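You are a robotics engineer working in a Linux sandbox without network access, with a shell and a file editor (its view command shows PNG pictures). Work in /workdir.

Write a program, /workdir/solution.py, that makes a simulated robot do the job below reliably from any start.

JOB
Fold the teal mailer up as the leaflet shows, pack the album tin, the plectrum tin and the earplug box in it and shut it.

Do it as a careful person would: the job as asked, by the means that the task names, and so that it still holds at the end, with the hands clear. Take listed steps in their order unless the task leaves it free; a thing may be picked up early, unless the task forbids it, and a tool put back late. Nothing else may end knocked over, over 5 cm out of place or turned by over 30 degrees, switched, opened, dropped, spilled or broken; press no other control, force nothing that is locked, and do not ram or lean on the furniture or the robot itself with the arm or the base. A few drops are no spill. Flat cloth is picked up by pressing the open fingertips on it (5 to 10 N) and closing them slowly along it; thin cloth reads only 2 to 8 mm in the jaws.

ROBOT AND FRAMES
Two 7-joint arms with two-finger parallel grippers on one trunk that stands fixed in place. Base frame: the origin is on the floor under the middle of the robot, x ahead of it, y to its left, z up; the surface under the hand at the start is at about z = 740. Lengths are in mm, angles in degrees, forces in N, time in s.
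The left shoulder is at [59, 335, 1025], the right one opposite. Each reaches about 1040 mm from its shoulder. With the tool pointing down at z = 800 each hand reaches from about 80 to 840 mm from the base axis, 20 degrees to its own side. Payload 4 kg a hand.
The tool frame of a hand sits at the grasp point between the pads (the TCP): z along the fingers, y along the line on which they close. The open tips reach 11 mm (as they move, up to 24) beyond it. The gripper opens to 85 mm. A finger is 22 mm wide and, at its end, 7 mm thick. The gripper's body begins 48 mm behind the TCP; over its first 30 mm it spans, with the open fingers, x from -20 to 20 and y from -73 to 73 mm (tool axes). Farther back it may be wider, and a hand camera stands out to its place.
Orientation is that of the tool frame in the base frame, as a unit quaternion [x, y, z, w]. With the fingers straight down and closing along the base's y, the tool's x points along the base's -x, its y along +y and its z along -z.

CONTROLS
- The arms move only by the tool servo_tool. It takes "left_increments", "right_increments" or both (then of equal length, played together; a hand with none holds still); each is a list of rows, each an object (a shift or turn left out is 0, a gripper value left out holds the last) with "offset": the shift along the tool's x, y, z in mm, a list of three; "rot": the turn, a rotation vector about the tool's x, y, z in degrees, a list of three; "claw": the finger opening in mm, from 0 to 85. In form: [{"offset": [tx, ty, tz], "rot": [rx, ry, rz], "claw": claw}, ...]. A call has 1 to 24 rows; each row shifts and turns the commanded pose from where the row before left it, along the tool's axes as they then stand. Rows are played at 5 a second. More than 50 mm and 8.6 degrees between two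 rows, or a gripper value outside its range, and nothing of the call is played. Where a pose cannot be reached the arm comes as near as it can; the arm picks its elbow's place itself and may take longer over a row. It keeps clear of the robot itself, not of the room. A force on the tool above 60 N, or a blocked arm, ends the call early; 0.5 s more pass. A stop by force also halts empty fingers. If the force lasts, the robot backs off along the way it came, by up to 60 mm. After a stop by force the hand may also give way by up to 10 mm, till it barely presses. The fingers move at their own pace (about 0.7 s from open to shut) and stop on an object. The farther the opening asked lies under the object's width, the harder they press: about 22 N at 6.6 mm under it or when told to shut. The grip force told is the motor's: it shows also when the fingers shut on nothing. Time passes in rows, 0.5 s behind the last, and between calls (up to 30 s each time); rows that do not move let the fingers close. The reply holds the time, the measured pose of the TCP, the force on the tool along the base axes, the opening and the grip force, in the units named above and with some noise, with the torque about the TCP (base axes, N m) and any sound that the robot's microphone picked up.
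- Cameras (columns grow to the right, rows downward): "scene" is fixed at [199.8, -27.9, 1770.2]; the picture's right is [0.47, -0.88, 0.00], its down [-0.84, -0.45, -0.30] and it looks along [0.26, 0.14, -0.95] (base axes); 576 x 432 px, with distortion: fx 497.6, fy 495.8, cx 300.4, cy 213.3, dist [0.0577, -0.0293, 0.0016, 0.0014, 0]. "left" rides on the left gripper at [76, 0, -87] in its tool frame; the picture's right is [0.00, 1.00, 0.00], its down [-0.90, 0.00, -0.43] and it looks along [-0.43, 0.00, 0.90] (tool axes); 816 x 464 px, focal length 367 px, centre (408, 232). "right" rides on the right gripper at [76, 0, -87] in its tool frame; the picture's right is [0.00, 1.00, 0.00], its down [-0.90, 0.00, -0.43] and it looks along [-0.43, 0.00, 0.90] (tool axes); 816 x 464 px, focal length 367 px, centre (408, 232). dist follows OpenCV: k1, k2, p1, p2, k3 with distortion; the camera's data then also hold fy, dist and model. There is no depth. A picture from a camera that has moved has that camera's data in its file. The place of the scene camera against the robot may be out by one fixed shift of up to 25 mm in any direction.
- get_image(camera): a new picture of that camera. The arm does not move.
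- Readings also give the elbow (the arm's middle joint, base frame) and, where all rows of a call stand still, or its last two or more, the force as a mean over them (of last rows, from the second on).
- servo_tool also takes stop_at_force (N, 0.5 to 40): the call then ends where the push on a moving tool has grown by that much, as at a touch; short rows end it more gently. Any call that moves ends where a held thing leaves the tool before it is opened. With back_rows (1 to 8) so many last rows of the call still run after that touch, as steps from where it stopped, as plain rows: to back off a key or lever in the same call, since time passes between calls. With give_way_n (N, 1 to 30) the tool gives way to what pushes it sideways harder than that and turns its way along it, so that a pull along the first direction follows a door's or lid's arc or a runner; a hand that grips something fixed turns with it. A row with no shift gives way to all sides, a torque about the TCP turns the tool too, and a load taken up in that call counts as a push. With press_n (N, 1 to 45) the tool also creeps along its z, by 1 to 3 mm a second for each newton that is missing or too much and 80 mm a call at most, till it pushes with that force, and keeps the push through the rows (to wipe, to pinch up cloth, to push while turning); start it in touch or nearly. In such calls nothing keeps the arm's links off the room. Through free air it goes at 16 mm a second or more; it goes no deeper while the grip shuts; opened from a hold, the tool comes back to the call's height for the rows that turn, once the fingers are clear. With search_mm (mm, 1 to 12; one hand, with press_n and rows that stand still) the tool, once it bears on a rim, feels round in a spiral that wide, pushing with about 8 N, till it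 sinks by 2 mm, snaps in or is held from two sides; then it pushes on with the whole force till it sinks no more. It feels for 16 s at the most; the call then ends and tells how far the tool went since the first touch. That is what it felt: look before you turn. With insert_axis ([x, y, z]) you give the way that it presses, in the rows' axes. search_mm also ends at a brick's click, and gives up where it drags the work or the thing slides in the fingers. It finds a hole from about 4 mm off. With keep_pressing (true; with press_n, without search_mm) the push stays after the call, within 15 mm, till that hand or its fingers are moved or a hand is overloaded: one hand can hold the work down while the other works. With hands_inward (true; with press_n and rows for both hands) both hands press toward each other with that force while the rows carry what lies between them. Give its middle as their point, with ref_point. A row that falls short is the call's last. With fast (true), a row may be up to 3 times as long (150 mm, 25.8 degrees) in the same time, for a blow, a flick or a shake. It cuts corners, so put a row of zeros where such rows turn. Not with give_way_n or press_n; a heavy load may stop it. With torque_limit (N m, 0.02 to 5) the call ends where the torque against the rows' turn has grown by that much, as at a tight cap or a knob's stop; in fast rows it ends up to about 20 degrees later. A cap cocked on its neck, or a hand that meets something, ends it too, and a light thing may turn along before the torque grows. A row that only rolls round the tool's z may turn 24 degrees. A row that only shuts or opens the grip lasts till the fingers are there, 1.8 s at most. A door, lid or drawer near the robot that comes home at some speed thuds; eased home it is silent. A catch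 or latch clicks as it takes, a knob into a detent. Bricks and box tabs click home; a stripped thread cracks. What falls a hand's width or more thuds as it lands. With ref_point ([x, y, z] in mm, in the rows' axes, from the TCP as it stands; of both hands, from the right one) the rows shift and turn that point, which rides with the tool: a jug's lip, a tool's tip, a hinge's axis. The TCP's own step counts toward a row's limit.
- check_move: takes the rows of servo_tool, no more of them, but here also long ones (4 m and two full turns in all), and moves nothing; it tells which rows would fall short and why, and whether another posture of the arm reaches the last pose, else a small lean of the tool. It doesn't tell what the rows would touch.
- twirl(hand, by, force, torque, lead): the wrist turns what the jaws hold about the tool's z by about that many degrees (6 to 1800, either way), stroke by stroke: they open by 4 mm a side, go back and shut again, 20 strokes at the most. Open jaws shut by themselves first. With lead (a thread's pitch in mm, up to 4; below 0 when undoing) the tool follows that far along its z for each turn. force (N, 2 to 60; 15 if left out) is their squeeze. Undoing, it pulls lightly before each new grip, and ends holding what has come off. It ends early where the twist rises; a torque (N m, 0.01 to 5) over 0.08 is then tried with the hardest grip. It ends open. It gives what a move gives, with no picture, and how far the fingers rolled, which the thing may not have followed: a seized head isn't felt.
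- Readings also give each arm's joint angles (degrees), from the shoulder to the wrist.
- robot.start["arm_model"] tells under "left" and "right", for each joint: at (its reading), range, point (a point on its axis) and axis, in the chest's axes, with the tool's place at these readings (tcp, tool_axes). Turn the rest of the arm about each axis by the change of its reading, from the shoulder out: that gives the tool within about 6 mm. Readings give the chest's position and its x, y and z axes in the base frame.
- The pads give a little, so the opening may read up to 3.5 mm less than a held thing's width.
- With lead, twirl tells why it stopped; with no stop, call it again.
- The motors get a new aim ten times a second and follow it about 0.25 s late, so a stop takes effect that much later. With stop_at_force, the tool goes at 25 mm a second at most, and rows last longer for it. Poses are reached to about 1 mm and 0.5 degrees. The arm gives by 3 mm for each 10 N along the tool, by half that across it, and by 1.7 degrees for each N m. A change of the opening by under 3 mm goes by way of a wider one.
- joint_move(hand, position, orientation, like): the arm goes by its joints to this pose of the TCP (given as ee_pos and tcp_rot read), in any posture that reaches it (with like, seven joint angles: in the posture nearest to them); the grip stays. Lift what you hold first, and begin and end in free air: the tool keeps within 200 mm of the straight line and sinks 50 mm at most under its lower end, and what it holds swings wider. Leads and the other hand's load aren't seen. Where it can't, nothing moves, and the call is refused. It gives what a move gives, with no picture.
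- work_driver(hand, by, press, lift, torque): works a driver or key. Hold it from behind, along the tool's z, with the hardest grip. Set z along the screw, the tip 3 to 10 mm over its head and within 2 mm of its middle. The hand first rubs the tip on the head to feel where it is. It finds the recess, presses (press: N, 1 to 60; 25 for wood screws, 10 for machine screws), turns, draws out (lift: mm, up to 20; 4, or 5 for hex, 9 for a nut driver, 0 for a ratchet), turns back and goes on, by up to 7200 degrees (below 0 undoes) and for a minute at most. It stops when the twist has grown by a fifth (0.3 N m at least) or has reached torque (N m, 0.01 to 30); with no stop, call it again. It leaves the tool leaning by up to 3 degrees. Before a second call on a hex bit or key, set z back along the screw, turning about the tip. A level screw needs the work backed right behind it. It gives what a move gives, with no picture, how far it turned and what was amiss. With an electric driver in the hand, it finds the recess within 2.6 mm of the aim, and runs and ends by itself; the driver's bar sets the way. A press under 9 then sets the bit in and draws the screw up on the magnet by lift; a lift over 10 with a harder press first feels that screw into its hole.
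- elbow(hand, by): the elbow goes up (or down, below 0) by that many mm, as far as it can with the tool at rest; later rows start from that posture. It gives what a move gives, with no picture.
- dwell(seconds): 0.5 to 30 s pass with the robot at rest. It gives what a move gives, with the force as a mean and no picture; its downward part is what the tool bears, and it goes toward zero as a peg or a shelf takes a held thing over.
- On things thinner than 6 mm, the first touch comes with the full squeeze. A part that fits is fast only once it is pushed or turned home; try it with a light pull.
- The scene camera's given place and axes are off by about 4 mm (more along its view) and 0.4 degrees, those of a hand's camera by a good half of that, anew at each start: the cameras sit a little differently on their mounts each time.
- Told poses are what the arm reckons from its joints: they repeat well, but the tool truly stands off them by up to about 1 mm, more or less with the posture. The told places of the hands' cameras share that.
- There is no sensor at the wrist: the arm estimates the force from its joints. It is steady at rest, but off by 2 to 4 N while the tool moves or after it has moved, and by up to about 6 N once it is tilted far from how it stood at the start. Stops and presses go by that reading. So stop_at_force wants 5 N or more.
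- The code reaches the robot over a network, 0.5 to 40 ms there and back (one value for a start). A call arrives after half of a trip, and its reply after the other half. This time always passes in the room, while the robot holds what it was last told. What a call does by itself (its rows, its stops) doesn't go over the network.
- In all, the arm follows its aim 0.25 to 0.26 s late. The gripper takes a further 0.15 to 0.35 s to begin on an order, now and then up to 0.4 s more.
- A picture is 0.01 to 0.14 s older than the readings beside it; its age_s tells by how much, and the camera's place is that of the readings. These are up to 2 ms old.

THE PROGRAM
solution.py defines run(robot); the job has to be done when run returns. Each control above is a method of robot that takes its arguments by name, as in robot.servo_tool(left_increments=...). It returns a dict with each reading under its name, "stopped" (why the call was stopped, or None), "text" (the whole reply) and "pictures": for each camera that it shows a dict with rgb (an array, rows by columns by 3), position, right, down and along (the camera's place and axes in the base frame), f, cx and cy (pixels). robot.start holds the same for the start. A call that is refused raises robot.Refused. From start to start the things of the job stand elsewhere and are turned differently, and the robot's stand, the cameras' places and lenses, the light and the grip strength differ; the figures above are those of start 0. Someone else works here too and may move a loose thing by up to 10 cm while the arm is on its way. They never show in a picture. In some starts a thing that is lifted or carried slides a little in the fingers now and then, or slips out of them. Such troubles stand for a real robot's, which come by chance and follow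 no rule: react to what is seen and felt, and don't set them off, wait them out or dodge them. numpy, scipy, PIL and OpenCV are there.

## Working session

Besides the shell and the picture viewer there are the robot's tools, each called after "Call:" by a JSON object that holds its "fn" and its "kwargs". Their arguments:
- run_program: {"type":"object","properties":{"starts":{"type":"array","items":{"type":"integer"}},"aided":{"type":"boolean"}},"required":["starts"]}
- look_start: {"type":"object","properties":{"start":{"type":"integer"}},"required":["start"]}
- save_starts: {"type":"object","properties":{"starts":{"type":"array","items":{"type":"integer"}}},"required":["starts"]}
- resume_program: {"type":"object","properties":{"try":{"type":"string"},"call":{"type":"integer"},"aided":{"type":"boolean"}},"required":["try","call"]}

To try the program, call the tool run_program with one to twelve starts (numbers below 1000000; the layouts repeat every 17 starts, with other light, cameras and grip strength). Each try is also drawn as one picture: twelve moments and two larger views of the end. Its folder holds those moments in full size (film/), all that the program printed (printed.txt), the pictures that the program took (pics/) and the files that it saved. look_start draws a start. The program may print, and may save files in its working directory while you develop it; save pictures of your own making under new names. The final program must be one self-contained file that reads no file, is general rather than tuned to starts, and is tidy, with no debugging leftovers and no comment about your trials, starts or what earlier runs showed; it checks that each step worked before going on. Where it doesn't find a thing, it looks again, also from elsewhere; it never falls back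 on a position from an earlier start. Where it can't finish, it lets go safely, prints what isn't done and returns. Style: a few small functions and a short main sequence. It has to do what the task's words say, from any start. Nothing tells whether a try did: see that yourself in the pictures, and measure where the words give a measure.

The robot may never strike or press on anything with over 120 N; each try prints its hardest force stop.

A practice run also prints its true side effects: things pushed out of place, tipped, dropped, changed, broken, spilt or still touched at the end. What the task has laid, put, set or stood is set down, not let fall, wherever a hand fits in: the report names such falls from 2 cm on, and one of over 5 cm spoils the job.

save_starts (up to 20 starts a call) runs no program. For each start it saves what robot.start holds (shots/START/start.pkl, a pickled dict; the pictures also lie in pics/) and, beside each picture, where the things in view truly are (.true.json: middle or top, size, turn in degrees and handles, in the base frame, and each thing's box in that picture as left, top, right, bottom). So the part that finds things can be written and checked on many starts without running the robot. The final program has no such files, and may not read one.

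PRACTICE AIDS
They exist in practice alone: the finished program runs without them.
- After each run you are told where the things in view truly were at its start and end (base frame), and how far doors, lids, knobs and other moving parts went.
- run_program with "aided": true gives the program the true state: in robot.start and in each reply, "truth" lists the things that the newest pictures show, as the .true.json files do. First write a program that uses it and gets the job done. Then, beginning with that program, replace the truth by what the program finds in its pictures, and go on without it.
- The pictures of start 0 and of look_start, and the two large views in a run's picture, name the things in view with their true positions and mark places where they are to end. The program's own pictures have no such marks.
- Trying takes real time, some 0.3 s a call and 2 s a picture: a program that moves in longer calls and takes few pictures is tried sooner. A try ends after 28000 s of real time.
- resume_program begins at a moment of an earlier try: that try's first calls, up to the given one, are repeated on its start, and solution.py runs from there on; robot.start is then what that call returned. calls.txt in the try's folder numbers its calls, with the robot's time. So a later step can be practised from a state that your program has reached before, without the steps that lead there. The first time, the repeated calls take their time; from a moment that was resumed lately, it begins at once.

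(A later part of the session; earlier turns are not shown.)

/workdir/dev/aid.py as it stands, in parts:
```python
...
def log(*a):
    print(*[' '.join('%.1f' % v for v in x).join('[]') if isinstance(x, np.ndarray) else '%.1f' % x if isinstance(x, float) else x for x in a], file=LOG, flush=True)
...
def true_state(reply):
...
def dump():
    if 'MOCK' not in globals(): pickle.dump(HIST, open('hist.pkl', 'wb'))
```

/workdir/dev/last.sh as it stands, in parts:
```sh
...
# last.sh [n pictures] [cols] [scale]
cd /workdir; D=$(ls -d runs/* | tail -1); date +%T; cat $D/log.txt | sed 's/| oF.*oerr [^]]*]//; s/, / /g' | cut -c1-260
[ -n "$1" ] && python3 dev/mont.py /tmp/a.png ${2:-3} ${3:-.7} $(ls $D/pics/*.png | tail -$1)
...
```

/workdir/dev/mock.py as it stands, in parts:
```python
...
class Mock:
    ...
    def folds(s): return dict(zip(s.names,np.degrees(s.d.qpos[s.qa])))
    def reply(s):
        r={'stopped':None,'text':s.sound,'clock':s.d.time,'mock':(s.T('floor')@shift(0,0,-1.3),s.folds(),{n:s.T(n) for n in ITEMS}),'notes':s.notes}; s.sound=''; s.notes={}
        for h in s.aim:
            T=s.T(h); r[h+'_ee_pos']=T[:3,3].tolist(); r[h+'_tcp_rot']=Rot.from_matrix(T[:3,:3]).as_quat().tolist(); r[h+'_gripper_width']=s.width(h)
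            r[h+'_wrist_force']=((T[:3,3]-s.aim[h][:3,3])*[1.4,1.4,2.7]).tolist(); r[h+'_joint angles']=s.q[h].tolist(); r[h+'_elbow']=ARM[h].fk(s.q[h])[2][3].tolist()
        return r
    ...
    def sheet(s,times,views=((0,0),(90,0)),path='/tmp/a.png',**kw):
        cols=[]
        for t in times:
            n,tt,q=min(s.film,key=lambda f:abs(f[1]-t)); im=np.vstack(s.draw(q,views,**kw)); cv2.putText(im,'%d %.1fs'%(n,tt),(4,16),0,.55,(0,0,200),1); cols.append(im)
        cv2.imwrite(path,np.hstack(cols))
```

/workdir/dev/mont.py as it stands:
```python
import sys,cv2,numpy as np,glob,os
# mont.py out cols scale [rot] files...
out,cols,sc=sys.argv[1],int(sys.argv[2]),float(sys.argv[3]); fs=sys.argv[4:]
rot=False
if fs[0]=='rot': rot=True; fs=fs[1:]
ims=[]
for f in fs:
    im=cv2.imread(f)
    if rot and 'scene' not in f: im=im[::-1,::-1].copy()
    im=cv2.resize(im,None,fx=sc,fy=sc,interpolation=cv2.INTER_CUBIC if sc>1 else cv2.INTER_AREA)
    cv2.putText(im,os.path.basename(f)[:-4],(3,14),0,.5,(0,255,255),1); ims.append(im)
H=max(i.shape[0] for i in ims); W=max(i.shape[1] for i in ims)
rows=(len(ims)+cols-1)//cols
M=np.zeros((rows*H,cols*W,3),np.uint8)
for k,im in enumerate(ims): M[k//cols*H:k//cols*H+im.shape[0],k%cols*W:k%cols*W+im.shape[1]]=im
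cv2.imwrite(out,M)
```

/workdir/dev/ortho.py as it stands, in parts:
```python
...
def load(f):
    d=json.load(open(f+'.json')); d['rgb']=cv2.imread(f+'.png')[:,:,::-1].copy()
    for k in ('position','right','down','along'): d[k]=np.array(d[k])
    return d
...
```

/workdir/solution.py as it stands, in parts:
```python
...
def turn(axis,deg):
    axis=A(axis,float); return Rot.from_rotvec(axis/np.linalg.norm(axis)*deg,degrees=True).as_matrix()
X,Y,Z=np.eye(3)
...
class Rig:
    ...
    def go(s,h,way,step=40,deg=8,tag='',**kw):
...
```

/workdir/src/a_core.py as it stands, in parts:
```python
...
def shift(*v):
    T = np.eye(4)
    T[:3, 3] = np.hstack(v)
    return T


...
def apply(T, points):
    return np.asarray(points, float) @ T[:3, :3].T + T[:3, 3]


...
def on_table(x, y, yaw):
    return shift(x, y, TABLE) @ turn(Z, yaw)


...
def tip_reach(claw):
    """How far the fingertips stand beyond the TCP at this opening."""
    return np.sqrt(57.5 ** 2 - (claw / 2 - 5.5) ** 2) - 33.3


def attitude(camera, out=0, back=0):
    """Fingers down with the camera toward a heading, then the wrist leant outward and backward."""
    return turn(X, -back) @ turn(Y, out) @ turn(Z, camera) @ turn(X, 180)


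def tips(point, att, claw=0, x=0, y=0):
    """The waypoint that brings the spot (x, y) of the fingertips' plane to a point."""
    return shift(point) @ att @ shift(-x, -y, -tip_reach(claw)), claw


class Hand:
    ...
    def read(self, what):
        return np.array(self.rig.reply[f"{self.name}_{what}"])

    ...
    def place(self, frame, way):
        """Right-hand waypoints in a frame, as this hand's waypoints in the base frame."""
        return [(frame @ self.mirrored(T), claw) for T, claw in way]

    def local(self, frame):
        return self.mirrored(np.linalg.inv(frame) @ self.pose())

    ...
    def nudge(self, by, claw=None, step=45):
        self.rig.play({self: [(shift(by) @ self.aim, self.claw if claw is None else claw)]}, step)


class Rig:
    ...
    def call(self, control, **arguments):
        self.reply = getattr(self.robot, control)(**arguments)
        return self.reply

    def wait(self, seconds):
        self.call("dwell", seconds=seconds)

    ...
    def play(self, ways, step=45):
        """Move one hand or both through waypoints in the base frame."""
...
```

View /workdir/start0/pics/000_scene.png

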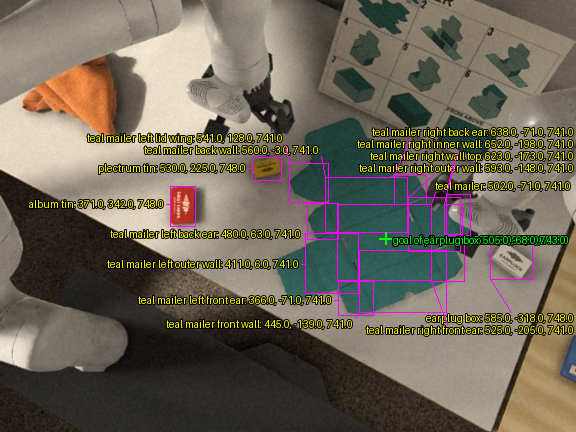

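```bash
cd /workdir && cat shots/1/pics/000_scene.true.json | head -c 6000; cat solution.py | tail -50
```

```text
{"time_s": 0.0, "things": [{"name": "teal mailer", "centre": [429.0, -82.0, 741.0], "size": [166.0, 108.0, 3.0], "yaw": -85.0, "tilt": 0, "foot_top_z": [740.0, 743.0], "box": [287, 169, 354, 236]}, {"name": "album tin", "centre": [444.0, 276.0, 748.0], "size": [82.0, 50.0, 16.0], "yaw": -146.0, "tilt": 0, "foot_top_z": [740.0, 756.0], "box": [210, 282, 244, 305]}, {"name": "teal mailer inside", "top": [433.0, -81.0, 743.0], "size": [122.0, 81.0], "yaw": -85.0}, {"name": "plectrum tin", "centre": [640.0, 145.0, 748.0], "size": [60.0, 36.0, 16.0], "yaw": -165.0, "tilt": 0, "foot_top_z": [740.0, 756.0], "box": [200, 200, 219, 217]}, {"name": "earplug box", "centre": [663.0, -289.0, 748.0], "size": [66.0, 42.0, 16.0], "yaw": 156.0, "tilt": 0, "foot_top_z": [740.0, 756.0], "box": [298, 89, 319, 114]}, {"name": "teal mailer left inner wall", "centre": [413.0, 114.0, 741.0], "handles": [[410.0, 141.0, 741.0]], "moves": "turns", "axis": [1.0, 0.09, 0.0], "pivot": [416.0, 79.0, 741.0], "now": 0.0, "shut_open": [90.0, 0.0], "box": [256, 235, 300, 277]}, {"name": "teal mailer left wall top", "centre": [416.0, 76.0, 741.0], "moves": "turns", "axis": [1.0, 0.09, 0.0], "pivot": [416.0, 72.0, 741.0], "now": 0.0, "shut_open": [90.0, 0.0], "box": [272, 234, 302, 257]}, {"name": "teal mailer left back ear", "centre": [508.0, 29.0, 741.0], "handles": [[503.0, 47.0, 741.0]], "moves": "turns", "axis": [1.0, 0.09, 0.0], "pivot": [513.0, 6.0, 741.0], "now": 0.0, "shut_open": [90.0, 0.0], "box": [263, 199, 287, 225]}, {"name": "teal mailer left outer wall", "centre": [419.0, 37.0, 741.0], "moves": "turns", "axis": [1.0, 0.09, 0.0], "pivot": [422.0, 1.0, 741.0], "now": -0.0, "shut_open":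 [90.0, 0.0], "box": [272, 213, 318, 257]}, {"name": "teal mailer left lid wing", "centre": [597.0, 31.0, 741.0], "handles": [[605.0, 60.0, 741.0]], "moves": "turns", "axis": [1.0, 0.09, 0.0], "pivot": [599.0, 5.0, 741.0], "now": 0.0, "shut_open": [90.0, 0.0], "box": [236, 176, 269, 203]}, {"name": "teal mailer right back ear", "centre": [526.0, -178.0, 741.0], "handles": [[524.0, -196.0, 741.0]], "moves": "turns", "axis": [-1.0, -0.09, 0.0], "pivot": [526.0, -154.0, 741.0], "now": 0.0, "shut_open": [90.0, 0.0], "box": [304, 146, 331, 169]}, {"name": "teal mailer right wall top", "centre": [443.0, -239.0, 741.0], "moves": "turns", "axis": [-1.0, -0.09, 0.0], "pivot": [443.0, -235.0, 741.0], "now": 0.0, "shut_open": [90.0, 0.0], "box": [338, 150, 369, 171]}, {"name": "teal mailer right outer wall", "centre": [440.0, -200.0, 741.0], "moves": "turns", "axis": [-1.0, -0.09, 0.0], "pivot": [437.0, -165.0, 741.0], "now": -0.0, "shut_open": [90.0, 0.0], "box": [322, 150, 369, 190]}, {"name": "teal mailer right inner wall", "centre": [446.0, -277.0, 741.0], "handles": [[449.0, -304.0, 741.0]], "moves": "turns", "axis": [-1.0, -0.09, 0.0], "pivot": [443.0, -242.0, 741.0], "now": 0.0, "shut_open": [90.0, 0.0], "box": [340, 132, 381, 169]}, {"name": "teal mailer right lid wing", "centre": [614.0, -164.0, 741.0], "handles": [[626.0, -191.0, 741.0]], "moves": "turns", "axis": [-1.0, -0.09, 0.0], "pivot": [611.0, -138.0, 741.0], "now": 0.0, "shut_open": [90.0, 0.0], "box": [275, 128, 304, 157]}, {"name": "teal mailer back wall", "centre": [519.0, -74.0, 741.0], "moves": "turns", "axis": [0.09, -1.0, 0.0], "pivot": [483.0, -77.0, 741.0], "now": -0.0, "shut_open": [90.0, 0.0], "box": [269, 155, 323, 212]}]}        kw={'like':like} if like is not None else {}
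        s.last=s.r.joint_move(hand=h,position=(s.o+s.B@A(p,float)).tolist(),orientation=Rot.from_matrix(s.B@M).as_quat().tolist(),**kw); s.n+=1
        s.cmd[h]=s.wpose(h); s.show(h,'jm')
    def show(s,h,tag=''):
        o='left' if h=='right' else 'right'
        extra=[l for l in s.last['text'].split('\n') if not l.startswith(('left_','right_','chest','clock')) and 'joints allow' not in l]
        log(s.n,tag,h,'p',s.pose(h)[0],'err',s.pose(h)[0]-s.aim(h)[0],'F',s.force(h),'w',s.last[h+'_gripper_width'],'| oF',s.force(o),'oerr',s.pose(o)[0]-s.aim(o)[0],*[e[:150].replace('the force on the tool changed by as much as was asked; the commanded pose now lies on','TOUCH')[:110] for e in extra])
    def pic(s,c='scene'):
        r=s.r.get_image(camera=c); s.n+=1; s.tr=r.get('truth'); s.truth(r); return r['pictures'][c]
    def truth(s,r=None):
        T=(r or s.last).get('truth')
        if T is None: return
        if isinstance(T,dict): T=T['things']
        log('   T',*[(''.join(w[0] for w in t['name'].split()[2:])+'=%g'%t['now']) if 'now' in t else (t['centre'],t['yaw'],t['tilt']) for t in T if 'now' in t or t['name']=='teal mailer'])
    def true_frame(s,T):
        if isinstance(T,dict): T=T['things']
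        piv={'back wall':(0,54),'front wall':(0,-54),'lid':(0,125.1),'tuck flap':(0,229.5)}
        for n,g in (('left',-1),('right',1)):
            for k,v in {'back ear':(79.9,90.2),'front ear':(79.9,-90.2),'inner wall':(161.2,0),'lid wing':(72.1,175.9),'outer wall':(83.3,0),'wall top':(154.3,0)}.items(): piv[n+' '+k]=(g*v[0],v[1])
        a=A([complex(*piv[t['name'][12:]]) for t in T if 'pivot' in t and t['name'][12:] in piv]); b=A([complex(*t['pivot'][:2]) for t in T if 'pivot' in t and t['name'][12:] in piv])
        q=np.sum((b-b.mean())*np.conj(a-a.mean())); q/=abs(q); o=b.mean()-q*a.mean()
        s.o=A([o.real,o.imag,740]); s.B=turn(Z,np.degrees(np.angle(q))); log('frame',s.o,np.degrees(np.angle(q)))
def down(cam):
    "tool straight down with the camera toward this heading"
    return turn(Z,cam)@np.diag([1.,-1,-1])
def home(r):
    for h,g in (('left',1),('right',-1)):
        r.jm(h,[450,g*280,1020],down(0),like=[-15,25,-30,85,13,75,-40])
def reach(w): return -77.5+np.sqrt(57.5**2-(w/2-5.5)**2)+44.2
def corners(w):
    return A([[x,g*(w/2+y),reach(w)] for x in (-11,11) for g in (-1,1) for y in (0,6.5)])
def ang(r,name):
    for t in r.last.get('truth',[]):
        if t['name']=='teal mailer '+name: return t['now']
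def press(r,h,n=15):
    p,M=r.aim(h); r.go(h,[(p,M)]*5,press_n=n,keep_pressing=True,insert_axis=(M.T@-Z).tolist(),tag='press')
def run(robot):
    r=Rig(robot); r.o=A([480,48,740]); r.B=turn(Z,-85.7)
    p,M=r.aim('left'); r.go('left',[(p+20*Z,M),(p+[-95,20,20],M),(p+[-95,20,2],M)])
    press(r,'left',25)
    def Q(rad,a):
        M=down(90); c=corners(0)@M.T; a=np.radians(a); n=A([0,np.sin(a),np.cos(a)])
        return (A([25,-54-rad*np.cos(a),1.3+rad*np.sin(a)])-1.3*n-A([0,11 if a<3 else -11,-23.9]),M,0)
    fw=lambda t='':log(t,ang(r,'front wall'),r.last['truth'][0]['centre'],r.last['truth'][0]['yaw'],r.last['truth'][0]['tilt'])
    r.go('right',[Q(85,20),Q(85,5),Q(55,20)]); a0=20
    for a,t in ((110,0),(110,3),(110,6),(110,10),(110,20),(110,40),(150,0),(165,0)):
        r.go('right',[Q(58,b) for b in np.linspace(a0,a,10)]); fw()
        for _ in range(2*bool(t)): r.last=robot.dwell(seconds=t/2)
        a0=a*.4
        r.go('right',[Q(62,b) for b in np.linspace(a,a0,6)]); fw('rest %d'%t)
```

```bash
cd /workdir && ls runs/00[2-5]*/pics | grep png | head -40; python3 dev/mont.py /tmp/a.png 2 1 shots/1/pics/000_left.png shots/1/pics/000_right.png shots/13/pics/000_left.png runs/011_start13/pics/088_left.png
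```

```text
000_left.png
000_right.png
000_scene.png
003_right.png
005_right.png
008_right.png
010_right.png
012_right.png
015_right.png
017_right.png
021_right.png
023_right.png
025_right.png
027_right.png
030_right.png
032_right.png
000_left.png
000_right.png
000_scene.png
000_left.png
000_right.png
000_scene.png
003_left.png
006_left.png
008_left.png
010_left.png
013_left.png
038_left.png
039_right.png
040_scene.png
000_left.png
000_right.png
000_scene.png
008_left.png
010_left.png
013_left.png
015_left.png
018_left.png
044_left.png
045_right.png
```

View /tmp/a.png

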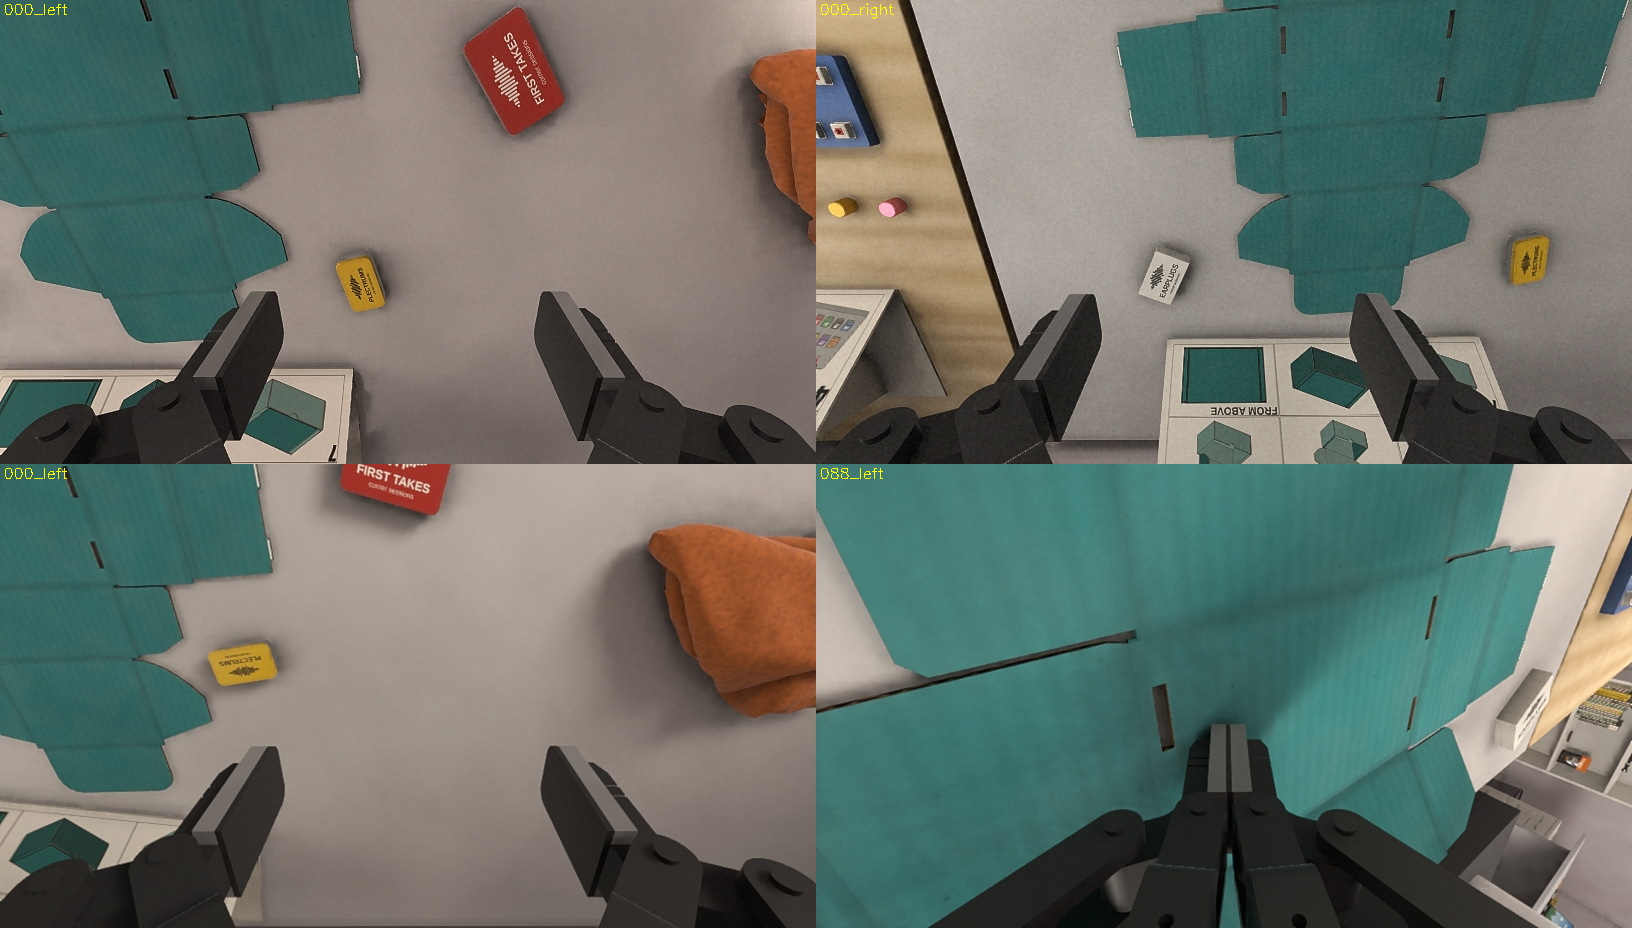

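View /workdir/runs/011_start13/film.png

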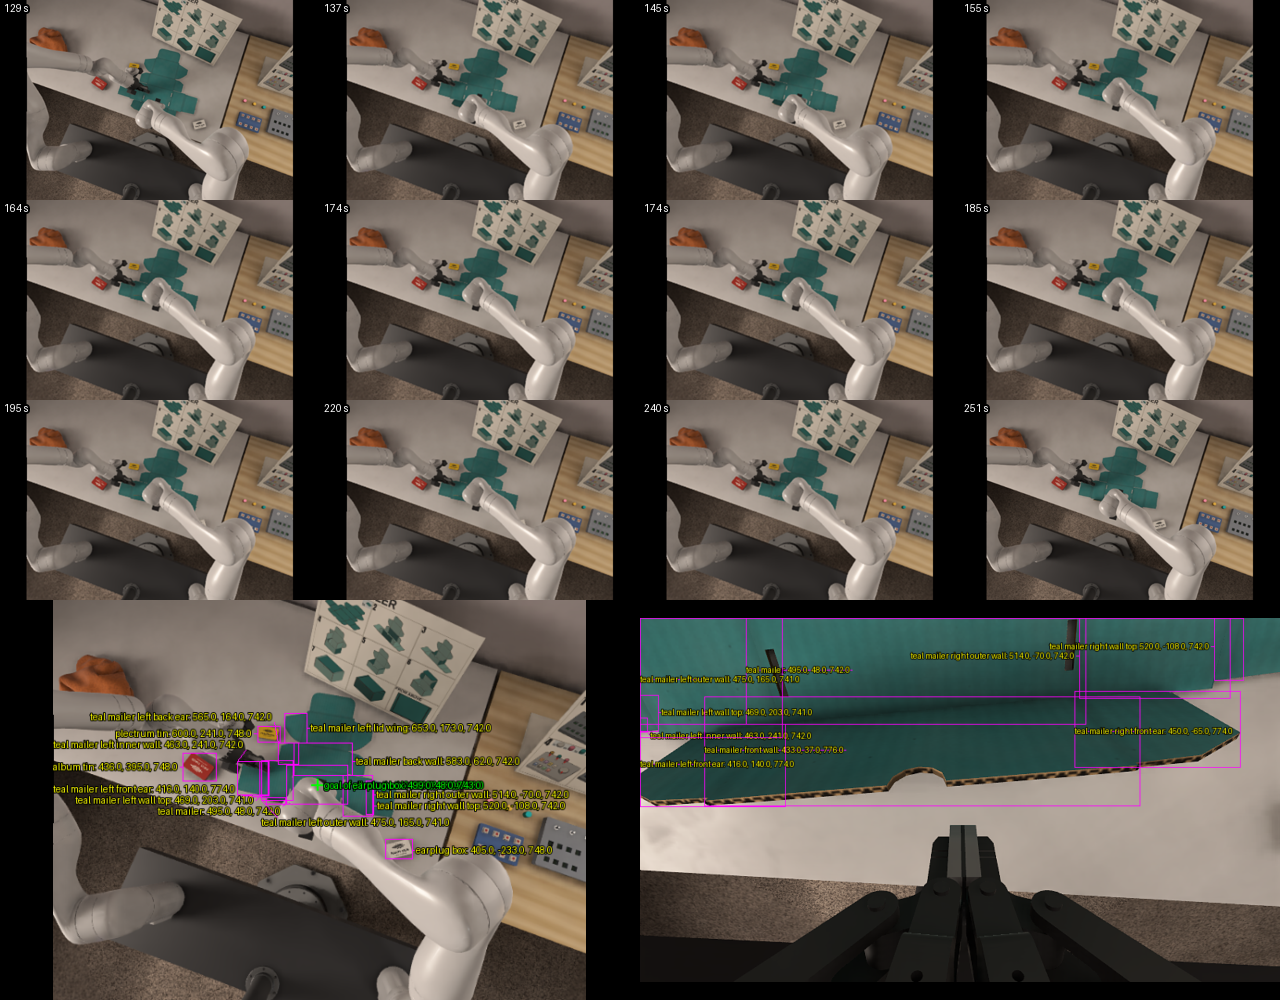

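```bash
cd /workdir && cat > /tmp/t1.py <<'E'
import time,sys
sys.path.insert(0,'/workdir/dev')
from mock import *
t=time.time()
m=Mock(429,-50,-90)
r=Rig(m); F=on_table(429,-50,-90)
r.left.go(F,[tips((40,-35,30),attitude(270,35),0),tips((40,-35,-5),attitude(270,35),0)])
r.right.go(F,[tips((0,310,60),attitude(270),64),tips((0,310,0),attitude(270),64)])
print(time.time()-t,m.d.time,r.reply['notes'],r.left.read('wrist_force'),r.right.read('gripper_width'),r.right.read('joint angles'))
m.sheet([m.d.time],views=((0,0),(90,0),(30,30)),scale=.6)
E
python3 /tmp/t1.py; sed -n '/^def run/,$p' runs/010_start13/solution.py; cat runs/010_start13/log.txt | cut -c1-200 | head -30
```

```text
def run(robot):
    r=Rig(robot); r.o=A([480,48,740]); r.B=turn(Z,-85.7)
    p,M=r.aim('left'); r.go('left',[(p+20*Z,M),(p+[0,40,20],M),(p+[0,40,2],M)])
    press(r,'left',20)
    M=down(90); w=0
    def Q(rad,a):
        M=down(90); c=corners(0)@M.T; a=np.radians(a); n=A([0,np.sin(a),np.cos(a)])
        return (A([45,-54-rad*np.cos(a),1.3+rad*np.sin(a)])-1.3*n-A([0,11,-23.9]),M,0)
    fw=lambda t='':log(t,ang(r,'front wall'),r.last['truth'][0]['centre'],r.last['truth'][0]['tilt'])
    r.go('right',[Q(85,20),Q(85,5),Q(55,20)]); a0=20
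    for a in (90,90,110,130,145):
        r.go('right',[Q(58,b) for b in np.linspace(a0,a,10)]); fw()
        a0=a-75
        r.go('right',[Q(62,b) for b in np.linspace(a,a0,10)]); fw('rest')
        if a==110:
            r.go('right',[Q(58,b) for b in np.linspace(a0,a,10)]); fw()
            r.last=robot.dwell(seconds=10)
            r.go('right',[Q(62,b) for b in np.linspace(a,a0,10)]); fw('rest after hold')
    for t in (10,30): r.last=robot.dwell(seconds=t); fw('rest')
    r.pic('left')
1  left p [-69.0, 46.1, 23.8] err [-0.7, -3.0, -1.9] F [-5.1, -7.3, 26.5] w 0.0 | oF [-1.7, 0.1, 0.5] oerr [0.0, 0.0, 0.0]
2 press left p [-69.0, 46.2, 24.1] err [-0.7, -2.9, -1.6] F [-3.9, -5.7, 19.7] w 0.0 | oF [-2.0, -0.2, 0.5] oerr [-0.1, 0.0, -0.1]
3  right p [44.7, -118.7, 42.9] err [-0.3, -1.6, 0.1] F [-1.6, -6.0, 1.8] w 0.0 | oF [-3.5, -5.0, 19.2] oerr [-0.1, 0.8, 0.2]
4  right p [44.8, -66.8, 82.8] err [-0.2, -0.5, -0.4] F [-0.5, -6.2, 0.9] w 0.0 | oF [-2.8, -4.8, 19.3] oerr [0.1, 1.1, 0.3]
 85.3 [482.0, 47.0, 743.0] 1
5  right p [44.4, -125.3, 39.7] err [-0.6, -0.1, -0.3] F [-0.6, -1.6, 0.8] w 0.0 | oF [-2.5, -4.4, 18.6] oerr [0.1, 1.3, 0.2]
rest 40.9 [482.0, 47.0, 742.0] 0
6  right p [44.7, -66.5, 83.4] err [-0.3, -0.2, 0.2] F [-0.8, -4.9, 1.1] w 0.0 | oF [-3.5, -5.2, 20.5] oerr [0.1, 1.3, 0.1]
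 86.2 [483.0, 46.0, 742.0] 0
7  right p [45.1, -125.3, 39.8] err [0.1, -0.1, -0.2] F [-1.4, -0.5, 1.3] w 0.0 | oF [-3.4, -5.0, 20.2] oerr [0.1, 1.5, 0.1]
rest 43.1 [483.0, 46.0, 742.0] 0
8  right p [45.1, -45.9, 80.8] err [0.1, 0.5, 0.7] F [-1.3, -6.8, 3.6] w 0.0 | oF [-2.4, -4.9, 20.1] oerr [0.3, 1.8, 0.1]
 105.2 [484.0, 46.0, 742.0] 0
9  right p [45.1, -115.9, 60.0] err [0.1, 0.6, 0.3] F [-0.5, -0.9, 1.5] w 0.0 | oF [-1.8, -3.6, 20.1] oerr [0.5, 1.9, 0.1]
rest 51.3 [484.0, 46.0, 742.0] 0
10  right p [44.4, -46.1, 80.6] err [-0.6, 0.3, 0.5] F [0.2, -4.3, 1.5] w 0.0 | oF [-2.1, -3.8, 19.6] oerr [0.6, 1.9, 0.1]
 104.8 [484.0, 46.0, 741.0] 0
11  right p [44.7, -115.9, 60.2] err [-0.3, 0.7, 0.5] F [-2.9, -2.5, 2.1] w 0.0 | oF [-2.1, -3.5, 19.1] oerr [0.8, 2.1, 0.1]
rest after hold 60.2 [485.0, 46.0, 742.0] 0
12  right p [44.7, -27.5, 71.1] err [-0.3, 1.2, 0.6] F [-0.9, -3.2, 1.9] w 0.0 | oF [-1.9, -3.7, 19.2] oerr [0.8, 2.1, 0.1]
 125.5 [485.0, 46.0, 741.0] 0
13  right p [44.6, -100.5, 75.4] err [-0.4, 1.1, 0.2] F [-1.7, -1.8, 0.5] w 0.0 | oF [-1.9, -3.5, 19.2] oerr [0.8, 2.1, 0.1]
rest 64.8 [485.0, 45.0, 742.0] 0
14  right p [43.8, -18.4, 62.5] err [-1.2, -0.2, 3.0] F [-1.6, -6.5, 8.5] w 0.0 | oF [-1.6, -3.3, 19.0] oerr [0.8, 2.2, 0.1]
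 138.2 [485.0, 45.0, 741.0] 0
15  right p [44.5, -86.8, 83.5] err [-0.5, 0.6, 0.5] F [-1.0, 1.6, 0.9] w 0.0 | oF [-1.0, -3.1, 18.9] oerr [0.9, 2.4, 0.3]
rest 70.8 [486.0, 45.0, 742.0] 0
rest 70.8 [486.0, 45.0, 742.0] 0
rest 70.8 [486.0, 45.0, 742.0] 0
   T ([486.0, 45.0, 742.0], -82.0, 0) lbe=0.1 fw=70.8 low=0 bw=0 rfe=-1 lwt=-0 lfe=-1 llw=0 liw=-0 l=-0 row=0.5Traceback (most recent call last):
  File "/tmp/t1.py", line 5, in <module>
    m=Mock(429,-50,-90)
  File "/workdir/dev/mock.py", line 66, in __init__
    s.film=[]; s.notes={}; s.n=0; s.sound=''; s.run({h:(s.aim[h],85) for h in s.aim},.3); s.start=s.reply(); s.verbose=True
                                              ~~~~~^^^^^^^^^^^^^^^^^^^^^^^^^^^^^^^^^^^^^
  File "/workdir/dev/mock.py", line 89, in run
    b=m.body(h+' inner').id; F=s.T('floor'); p=apply(np.linalg.inv(F)@s.T(h+' inner'),(g*69,0,0))
                                                     ~~~~~~~~~~~~~^^^
    ainv = _umath_linalg.inv(a, signature=signature)
    raise LinAlgError("Singular matrix")
numpy.linalg.LinAlgError: Singular matrix
```

```bash
cd /workdir && sed -i "s/        s.film=\[\]; s.notes={}/        mujoco.mj_forward(m,d); s.film=[]; s.notes={}/" dev/mock.py && python3 /tmp/t1.py; sed -n '/^def run/,$p' runs/009_start13/solution.py; cat runs/009_start13/log.txt | sed 's/| oF.*oerr [^]]*]//; s/, / /g' | cut -c1-130 | head -30
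```

```text
0.6699004173278809 5.300000000000105 {'l.pada>floor': np.float64(13.678939783684767), '!IK right': np.float64(3.212232167240066), '!lim right j4': np.float64(2.0)} [ 0.03711989  1.56887965 27.33485675] 63.99999609696301 [ 21.98585575  86.60864758 -37.02544713   2.          36.977554
  91.73032595 156.80975258]
def run(robot):
    r=Rig(robot); r.o=A([473.2,48.4,740]); r.B=turn(Z,-88.4)
    press(r,'left',30)
    M=down(90); w=0
    c=corners(w)@M.T
    off=A([0,c[:,1].max(),c[:,2].min()])
    P=lambda y,z:(A([25,y,z])-off,M,w)
    Q=lambda rad,a:P(-54-rad*np.cos(np.radians(a)),rad*np.sin(np.radians(a)))
    fw=lambda t='':log(t,ang(r,'front wall'),r.last['truth'][0]['centre'])
    r.go('right',[P(-131,25)]*2+[P(-131,3),P(-131,-1),P(-131,-1),P(-125,-.7),P(-122,-.7),P(-120,-.7),Q(66,4),Q(66,8)]); fw()
    for t in (.5,.5,1,2): r.last=robot.dwell(seconds=t); fw('dwell')
    r.go('right',[P(-131,15)]*2+[P(-131,3),P(-131,-1),P(-131,-1),P(-125,-.7),P(-122,-.7),P(-119,-.7),P(-119,-.7)]+[Q(65,a) for a in (4,12,24,36,48,60,70)]); fw('quick')
    r.go('right',[Q(85,70),Q(85,30),Q(85,3)]); fw('rest')
    if ang(r,'front wall')<10:
        w=64
        def H(yA,zA,roll,yaw,lean=0):
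            M=turn(X,lean)@turn(Z,yaw)@turn(Y,roll)@down(90)
            return (A([-35,yA,zA])-M@A([11,-35,reach(w)]),M,w)
        log(down(90))
        r.go('right',[H(-131,25,0,-6)]*3+[H(-131,3,-1,-6),H(-131,-1,-1,-6),H(-131,-1,-1,-6),H(-125,-.7,-1,-6),H(-121,-.7,-1,-6),H(-118,-.7,-1,-6)]); fw('A on')
        r.go('right',[H(-118,5,3,-6),H(-117,11,8,-4),H(-119,13,9,2),H(-123,13,9,6)]); fw('B on')
        def G(rad,a,lean=0):
            M=turn(X,lean)@turn(Z,6)@turn(Y,9)@down(90); a=np.radians(a)
            return (A([35,-54-rad*np.cos(a),rad*np.sin(a)])-M@A([11,35,reach(w)-10]),M,w)
        for a in (20,30,40,50,60,70): r.go('right',[G(66,a-5),G(66,a)]); fw(a)
        r.go('right',[G(95,60),G(95,30),Q(85,8),Q(85,3)]); fw('rest'); w=0
    r.last=robot.dwell(seconds=5); fw('rest')
    r.pic('left')
    if ang(r,'front wall')<10: return
    r.go('right',[Q(85,3),Q(70,5),Q(55,25),Q(50,45)]); fw()
    for y in (-70,-55,-35,-15):
        r.go('right',[P(y,40)],step=10); fw()
        r.go('right',[P(-115,40)],step=10); fw('rest')
    r.last=robot.dwell(seconds=10); fw('rest')
    r.pic('left')
1 press left p [-68.8 9.5 24.1] err [0.0 0.1 -1.3] F [-4.3 -5.4 31.4] w 0.0 
2  right p [26.0 -134.9 32.1] err [1.0 -4.5 -1.0] F [0.3 -7.7 0.4] w 0.0 
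 6.4 [473.0 48.0 741.0]
dwell 6.4 [474.0 48.0 741.0]
dwell 6.4 [474.0 48.0 741.0]
dwell 6.4 [474.0 48.0 741.0]
dwell 6.4 [474.0 48.0 741.0]
3  right p [26.4 -87.6 85.4] err [1.4 -0.3 0.4] F [-0.1 -1.9 2.4] w 0.0 
quick 0.1 [475.0 48.0 741.0]
4  right p [25.6 -149.4 29.2] err [0.6 0.5 0.8] F [0.1 -1.5 0.8] w 0.0 
rest 0.1 [475.0 48.0 741.0]
[[0.0 1.0 0.0] [1.0 -0.0 0.0] [0.0 0.0 -1.0]]
5  right p [-1.2 -137.2 18.4] err [0.4 -4.7 0.8] F [0.9 -9.7 4.2] w 64.5 
A on 0.1 [475.0 48.0 741.0]
6  right p [5.6 -133.8 23.5] err [2.3 -3.8 -1.5] F [0.6 -9.9 -0.9] w 64.9 
B on 8.5 [477.0 48.0 741.0]
7  right p [4.8 -132.9 34.2] err [1.8 -2.4 -1.5] F [-0.3 -6.5 -2.9] w 64.0 
20 12.4 [477.0 48.0 741.0]
8  right p [4.7 -129.6 44.9] err [1.7 -4.0 -1.2] F [0.9 -8.1 -0.7] w 64.5 
30 21.4 [477.0 48.0 741.0]
9  right p [5.0 -123.9 55.5] err [2.1 -4.9 -0.0] F [1.5 -11.3 1.5] w 64.5 
40 30.8 [477.0 48.0 741.0]
10  right p [5.0 -116.2 64.6] err [2.0 -5.3 0.9] F [3.6 -13.4 4.4] w 64.9 
50 40.1 [478.0 48.0 741.0]
11  right p [3.6 -105.1 71.9] err [0.6 -3.7 1.6] F [0.4 -10.9 3.9] w 64.9 
60 52.9 [478.0 48.0 741.0]
12  right p [3.3 -92.3 76.5] err [0.4 -1.3 1.4] F [-1.9 -6.5 3.9] w 64.5 
70 65.4 [479.0 48.0 741.0]
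13  right p [25.8 -150.1 29.1] err [0.8 -0.2 0.7] F [-1.9 -2.5 3.3] w 64.5 
rest 29.0 [479.0 48.0 741.0]
```

View /tmp/a.png

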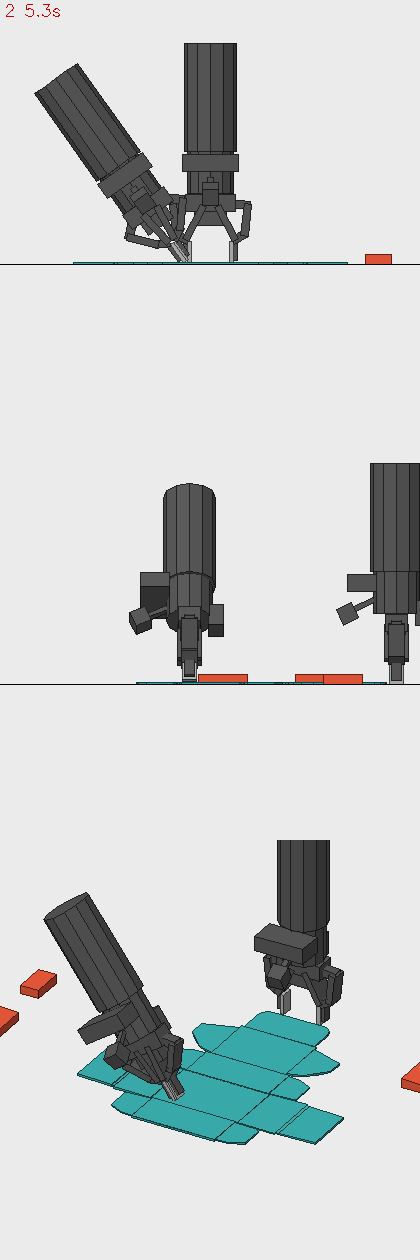

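```bash
cd /workdir && cat > src/d_fold.py <<'E'


# ---------------------------------------------------------------- folding

def lift_off(hand, height=70):
    hand.nudge(height * Z)


def park(hand, frame):
    """The way up and out to the hand's own side."""
    now = hand.local(frame)
    return hand.place(frame, [(shift(0, 0, max(0, 130 - now[2, 3])) @ now, hand.claw),
                              (shift(250, -20, 230) @ attitude(225, 25), hand.claw)])


def pin_floor(hand, frame):
    att = attitude(270, 35)
    hand.go(frame, [tips((30, 0, z), att) for z in (110, 20, 8, 2, -4)])


def pin_side(hand, frame):
    att = attitude(180, 25)
    hand.go(frame, [tips((185, 0, z), att, 70, x=-11) for z in (90, 16, 4, -2, -8)])


def drag(hand, frame, goal):
    """Slide the blank over the table under two fingertips."""
    att = attitude(270)
    way = [tips((0, 0, z), att, 85) for z in (110, 16, 4, -1)]
    hand.go(frame, way)
    hand.go(goal, way[-1:], step=15)
    lift_off(hand, 110)


def at_edge(radius, angle, camera, up=0, roll=0, yaw=0, finger=0, claw=64):
    """Two fingers side by side behind a panel. Its crease is the X axis and it lies toward -Y."""
    point = apply(turn(X, -angle), (finger * (claw / 2 + 3), -radius, 0))
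    spot = (finger * (claw / 2 + 3), 11, up - tip_reach(claw))
    return shift(point) @ turn(Z, yaw) @ turn(Y, roll) @ shift(np.negative(spot)) @ attitude(camera), claw


def pry(hand, crease, length, camera):
    """Raise a flat panel's edge: one finger rubs it up until the other can get below it."""
    def first(gap, height, roll, yaw):
        T, claw = at_edge(length + gap, 0, camera, 0, roll, yaw, -1)
        return shift(0, 0, height) @ T, claw

    hand.go(crease, [first(10, z, -1, -6) for z in (60, 14, 3, -1, -1)]
            + [first(gap, -0.7, -1, -6) for gap in (2, -3, -6)])
    hand.go(crease, [first(-6, 5, 3, -6), first(-7, 11, 8, -4), first(-5, 13, 9, 2), first(-1, 13, 9, 6)])


def swing(length, angles, camera):
    """Carry a pried panel round by its edge."""
    return [at_edge(length - np.interp(a, (10, 30, 60, 90), (3, 1, 1, 4)), a, camera, np.interp(a, (10, 40), (10, 14)),
                    *np.interp(a, (25, 70), (1, 0)) * np.array((9, 6)), 1) for a in angles]


def raise_wall(rig, box, name):
    hand, holder = rig.right, rig.left
    length, side = (70, 0) if name == "front" else (239.5, 180)
    crease = box.frame @ turn(Z, side) @ shift(0, -54, 0)
    pin_floor(holder, box.frame)
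    pry(hand, crease, length, 270)
    first = np.degrees(14 / length)
    hand.go(crease, swing(length, np.linspace(first, 65, 9), 270))
    hand.go(crease, swing(length + 3, (50, 35, 20), 270))
    lift_off(holder)
    pin_side(holder, box.frame)
    hand.go(crease, swing(length, range(25, 100, 10), 270) + [at_edge(length - 16, a, 270) for a in (105, 118)]
            + [at_edge(56, a, 270) for a in (124, 132, 138, 142)])
    rig.wait(6)
    hand.go(crease, [at_edge(56, 124, 270)] + [at_edge(length - 16, a, 270) for a in (118, 105)]
            + swing(length, (90, 80, 70), 270) + swing(length + 50, (70,), 270))
    lift_off(holder)


def fold_ear(hand, frame, end):
    """end is -1 for the front ear, 1 for the back one."""
    att = attitude(180, 60)

    def behind(angle, gap=0):
        c, s = np.cos(np.radians(angle)), np.sin(np.radians(angle))
        offset = gap + 1.3 + max(5.5 * abs(s) + 6.5 * abs(c), 13 * abs(c))
        return np.array((80 + 36 * c + offset * s, end * (58 - 36 * s + offset * c), 22))

    start = behind(0, 14)
    hand.go(frame, [tips(start + (50, 0, 30), att), tips(start, att)] + [tips(behind(a), att) for a in range(0, 145, 12)])
    hand.rig.wait(4)
    hand.go(frame, [tips(behind(a), att) for a in (120, 100, 80)] + [tips((165, end * 22, 50), att)])
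E
cat > dev/build.py <<'E'
"""build.py main.py [try call] : solution.py = src parts + aid + dev main"""
import sys,glob,pickle,os
os.chdir('/workdir')
def source(main):
    return ''.join(open(f).read() for f in sorted(glob.glob('src/*.py')))+open('dev/aid.py').read()+open(main).read()
if __name__=='__main__':
    s=source(sys.argv[1])
    if len(sys.argv)>2:
        d=glob.glob('runs/%03d_*'%int(sys.argv[2]))[0]; n=int(sys.argv[3]); h=next(h for h in pickle.load(open(d+'/hist.pkl','rb')) if h['n']==n)
        s+='\nCALL0=%d\nRESUME=%r\n'%(n,{k:h[k] for k in ('aim','box','extra')}); print(os.path.basename(d),n)
    open('solution.py','w').write(s); compile(s,'s','exec')
E
cat >> dev/aid.py <<'E'
RESUME = None
class TrueBox:
    def __init__(s, rig): s.rig = rig; s.frame = np.eye(4); s.folds = {}; s.update()
    def update(s):
        F, folds, s.items, _ = true_state(s.rig.reply); s.folds.update(folds)
        if F is not None: s.frame = F
    def look(s, *cams):
        for c in cams: s.rig.call('get_image', camera=getattr(c, 'name', c)); s.update()
        s.update()
def dev_start(robot, Box=TrueBox):
    rig = Rig(robot); rig.box = box = Box(rig)
    if RESUME:
        for h in rig.hands: h.aim, h.claw = np.array(RESUME['aim'][h.name][0]), RESUME['aim'][h.name][1]
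        if RESUME['box']: box.frame, box.folds = np.array(RESUME['box'][0]), dict(RESUME['box'][1])
    return rig, box
def run(robot):
    import traceback
    try: main(robot)
    except Exception: log(traceback.format_exc()[-700:])
    dump()
E
cat > dev/sim.py <<'E'
import sys; sys.path.insert(0,'/workdir/dev')
from mock import *
from build import source
def simulate(main,*a,**k):
    m=Mock(*a,**k); g={'MOCK':1}; exec(compile(source(main),'all','exec'),g); g['run'](m); return m
E
cat > dev/m1.py <<'E'
def main(robot):
    rig, box = dev_start(robot); R, L = rig.right, rig.left
    for h in rig.hands:
        log(h.read('joint angles'))
    rig.play({L: park(L, box.frame)})
    drag(R, box.frame, on_table(390, -50, -90))
    R.go(box.frame, [(shift(0,100,250)@attitude(c), 64) for c in (200, 90)])
    box.look(R)
    raise_wall(rig, box, 'back')
    rig.play({L: park(L, box.frame), R: R.place(box.frame,[(shift(0,-30,300)@attitude(c), 85) for c in (180, 270)])})
    box.look(R, L)
    drag(R, box.frame, on_table(460, -50, -90))
    box.look(R)
    raise_wall(rig, box, 'front')
    rig.play({R: park(R, box.frame)})
    pin_floor(L, box.frame)
    box.look(L, R)
    for end in (-1, 1): fold_ear(R, box.frame, end)
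    rig.play({R: park(R, box.frame)})
    box.look(R)
    crease = box.frame @ turn(Z, 90) @ shift(0, -83.3, 0)
    pry(R, crease, 145.7, 90)
    R.go(crease, swing(145.7, np.linspace(5, 60, 8), 90))
    for a in (75,90,100,110): R.go(crease, swing(145.7, (a-5,a), 90))
E
cat > /tmp/t1.py <<'E'
import sys; sys.path.insert(0,'/workdir/dev')
from sim import *
m=simulate('dev/m1.py',429,-82,-85)
E
time python3 /tmp/t1.py; python3 -c "
import pickle;s=pickle.load(open('/workdir/shots/1/start.pkl','rb'));print(s['left_joint angles'],s['right_joint angles'])"
```

```text
[-17.6 22.2 -40.8 87.7 14.8 75.6 155.3]
[-17.6 22.2 -40.8 87.7 14.8 75.6 155.3]
1 2s main L [-245.5 -20.0 220.3] e [-0.0 -0.0 0.0] w 85.0 BOX [429.0 -82.0 -85.0 0.0]
2 5s drag R [0.0 0.0 2.6] e [0.0 -0.0 3.5] w 85.2
3 6s drag R [-3.1 -3.3 2.6] e [1.9 2.3 3.3] w 85.7 BOX [395.7 -54.9 -89.3 0.0]
4 8s lift_off R [-5.0 -5.6 109.0] e [-0.0 0.0 -0.0] w 85.0
5 12s main R [20.0 132.7 232.3] e [0.0 0.0 -0.0] w 64.0
7 15s pin_floor L [-31.0 0.0 5.4] e [-1.0 0.0 9.2] w -2.8
8 18s pry R [1.1 308.0 0.6] e [-0.1 5.8 0.7] w 64.0
9 20s pry R [-1.0 307.7 7.7] e [0.0 7.5 0.2] w 63.9 lid=3 flap=3
10 22s raise_wall R [-0.3 166.8 202.4] e [-0.1 0.5 0.1] w 64.0 back=58 lid=10
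11 24s raise_wall R [-0.6 295.3 76.6] e [-0.1 0.2 0.0] w 64.0 back=19 lid=1 flap=0
12 25s lift_off L [-30.1 0.4 66.0] e [-0.0 -0.0 -0.0] w -0.3
13 28s pin_side L [-175.1 0.1 7.0] e [0.1 -0.0 10.1] w 70.7
14 32s raise_wall R [-0.2 24.1 38.1] e [-0.0 2.3 3.5] w 64.3 BOX [394.8 -55.0 -89.5 0.0] back=139 lid=2 Rbe=-4 Lbe=-4
16 41s raise_wall R [-0.9 164.5 256.2] e [-0.0 0.0 -0.0] w 64.0 back=80 Rbe=-0 Lbe=-0
17 42s lift_off L [-175.1 0.4 66.6] e [-0.0 -0.0 -0.0] w 70.0
18 47s main L [-243.2 -19.9 215.4] e [-0.0 0.0 -0.0] w 70.0 R [0.1 -28.8 289.3] e [-0.0 0.0 -0.0] w 85.0
21 50s drag R [-0.0 -0.0 2.6] e [-0.0 -0.0 3.5] w 85.2
22 51s drag R [-0.4 5.8 2.6] e [0.2 -3.0 3.3] w 85.6 BOX [451.2 -50.6 -89.7 0.0]
23 52s lift_off R [-0.6 8.8 109.0] e [-0.0 -0.0 -0.0] w 85.0
25 55s pin_floor L [-31.0 0.0 5.4] e [-1.0 0.0 9.2] w -2.8 {!near l.fingerb r.knucklea 24} {!near l.pada r.folla 0} {!near l.linkb r.knucklea -17} {!near l.knuckleb r.linka -25} {!near l.palm2 r.knucklea -23} {!near l.drvb r.pada -11}
26 58s pry R [-1.3 -138.6 0.6] e [0.1 -5.9 0.7] w 64.0 {!near l.drvb r.pada -4} {!near l.white r.knucklea 16} {!near l.camera r.knucklea 30}
27 59s pry R [0.4 -137.5 7.4] e [1.0 -6.1 -0.2] w 64.1 BOX [452.2 -51.0 -89.3 0.0] front=11
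28 62s raise_wall R [-1.2 -97.2 49.1] e [0.1 -1.6 0.4] w 64.1 front=64 {!near l.camera r.knucklea 0} {!near l.camera r.folla 17}
29 63s raise_wall R [-1.6 -136.7 18.6] e [0.0 -0.0 0.0] w 64.0 front=27 {!near l.camera r.knucklea 20}
30 64s lift_off L [-30.4 -1.0 66.0] e [-0.0 0.0 -0.0] w -0.3
31 67s pin_side L [-175.4 0.3 7.0] e [0.1 0.0 10.1] w 70.7
32 71s raise_wall R [-0.9 -27.4 36.4] e [-0.1 -3.8 1.8] w 64.4 BOX [454.0 -50.9 -88.7 0.0] front=138 Rfe=-3 Lfe=-3
33 77s raise_wall BOX [455.6 -50.9 -88.3 0.0]
34 79s raise_wall R [-2.9 -109.8 96.9] e [-0.0 -0.0 -0.0] w 64.0 front=80 Rfe=-0 Lfe=-0
35 80s lift_off L [-175.4 -0.2 66.6] e [-0.0 0.0 -0.0] w 70.0
36 82s main R [241.6 -30.3 213.9] e [0.0 0.0 -0.0] w 64.0
37 86s pin_floor L [-31.4 -3.7 5.4] e [-1.0 0.0 9.2] w -2.8
40 91s fold_ear R [59.6 -27.0 22.3] e [1.8 0.4 0.3] w -0.4 Rfe=137 {r.fingera>right front ear 2}
41 95s fold_ear front=79
42 96s fold_ear R [165.3 -22.2 50.0] e [0.0 0.0 -0.0] w -0.3 front=81 Rfe=78
43 100s fold_ear R [59.4 26.5 22.1] e [1.3 -0.6 0.1] w -0.5 back=70 Rbe=132 {r.fingerb>right back ear 2} {l.backbox>left wing 0}
45 106s fold_ear R [165.5 21.4 50.0] e [0.0 -0.0 -0.0] w -0.3 back=79 Rbe=75
46 108s main R [240.3 -20.8 208.3] e [-0.0 -0.0 -0.0] w -0.3
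48 112s pry R [243.5 -1.3 0.6] e [5.8 0.1 0.7] w 64.0
49 113s pry R [242.4 0.4 7.9] e [6.4 1.0 0.3] w 64.1 BOX [456.2 -49.7 -87.9 0.0] Rtop=5 Rinner=5
50 115s main R [168.5 -2.1 112.6] e [0.5 0.2 0.1] w 64.0 back=78 Rfe=80 Rbe=78 Rwall=55
51 116s main R [132.4 -1.6 124.4] e [0.4 0.2 0.0] w 64.0 front=79 Rfe=84 Rbe=83 Rwall=70
52 117s main R [95.4 -1.2 127.7] e [0.5 0.2 0.0] w 64.0 Rfe=88 Rbe=88 Rwall=86
53 118s main R [71.2 -0.8 125.8] e [1.0 0.4 0.2] w 64.0 Rfe=90 Rbe=90 Rwall=91 Rtop=15 Rinner=10
54 119s main R [46.9 -0.7 119.5] e [0.5 0.3 0.3] w 64.0 Rtop=39 Rinner=8
[-10.6, 31.6, -44.4, 86.1, 22.7, 71.6, 143.2] [-22.0, 32.6, -62.6, 80.9, 28.8, 83.6, 140.1]
real	0m14.481s
user	0m14.458s
sys	0m0.099s
```

```bash
cd /workdir && python3 - <<'E'
s=open('src/d_fold.py').read()
s=s.replace("""    pin_floor(holder, box.frame)
    pry(hand""","""    hand.go(crease, [(shift(0, 0, 100) @ at_edge(length + 10, 0, 270)[0], 64)])
    pin_floor(holder, box.frame)
    pry(hand""")
open('src/d_fold.py','w').write(s)
E
python3 /tmp/t1.py | grep '{'; python3 dev/build.py dev/m1.py
```

```text
28 60s pry R [-1.3 -138.6 0.6] e [0.1 -5.9 0.7] w 64.0 {!near l.camera r.knucklea 30}
30 63s raise_wall R [-1.2 -97.2 49.1] e [0.1 -1.6 0.4] w 64.1 front=64 {!near l.camera r.knucklea 20} {!near l.camera r.folla 17}
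31 64s raise_wall R [-1.6 -136.7 18.6] e [0.0 -0.0 0.0] w 64.0 front=27 {!near l.camera r.knucklea 20}
42 92s fold_ear R [59.6 -27.0 22.3] e [1.8 0.4 0.3] w -0.4 Rfe=137 {r.fingera>right front ear 2}
45 102s fold_ear R [59.4 26.5 22.1] e [1.3 -0.6 0.1] w -0.5 back=70 Rbe=132 {r.fingerb>right back ear 2} {l.backbox>left wing 0}
```

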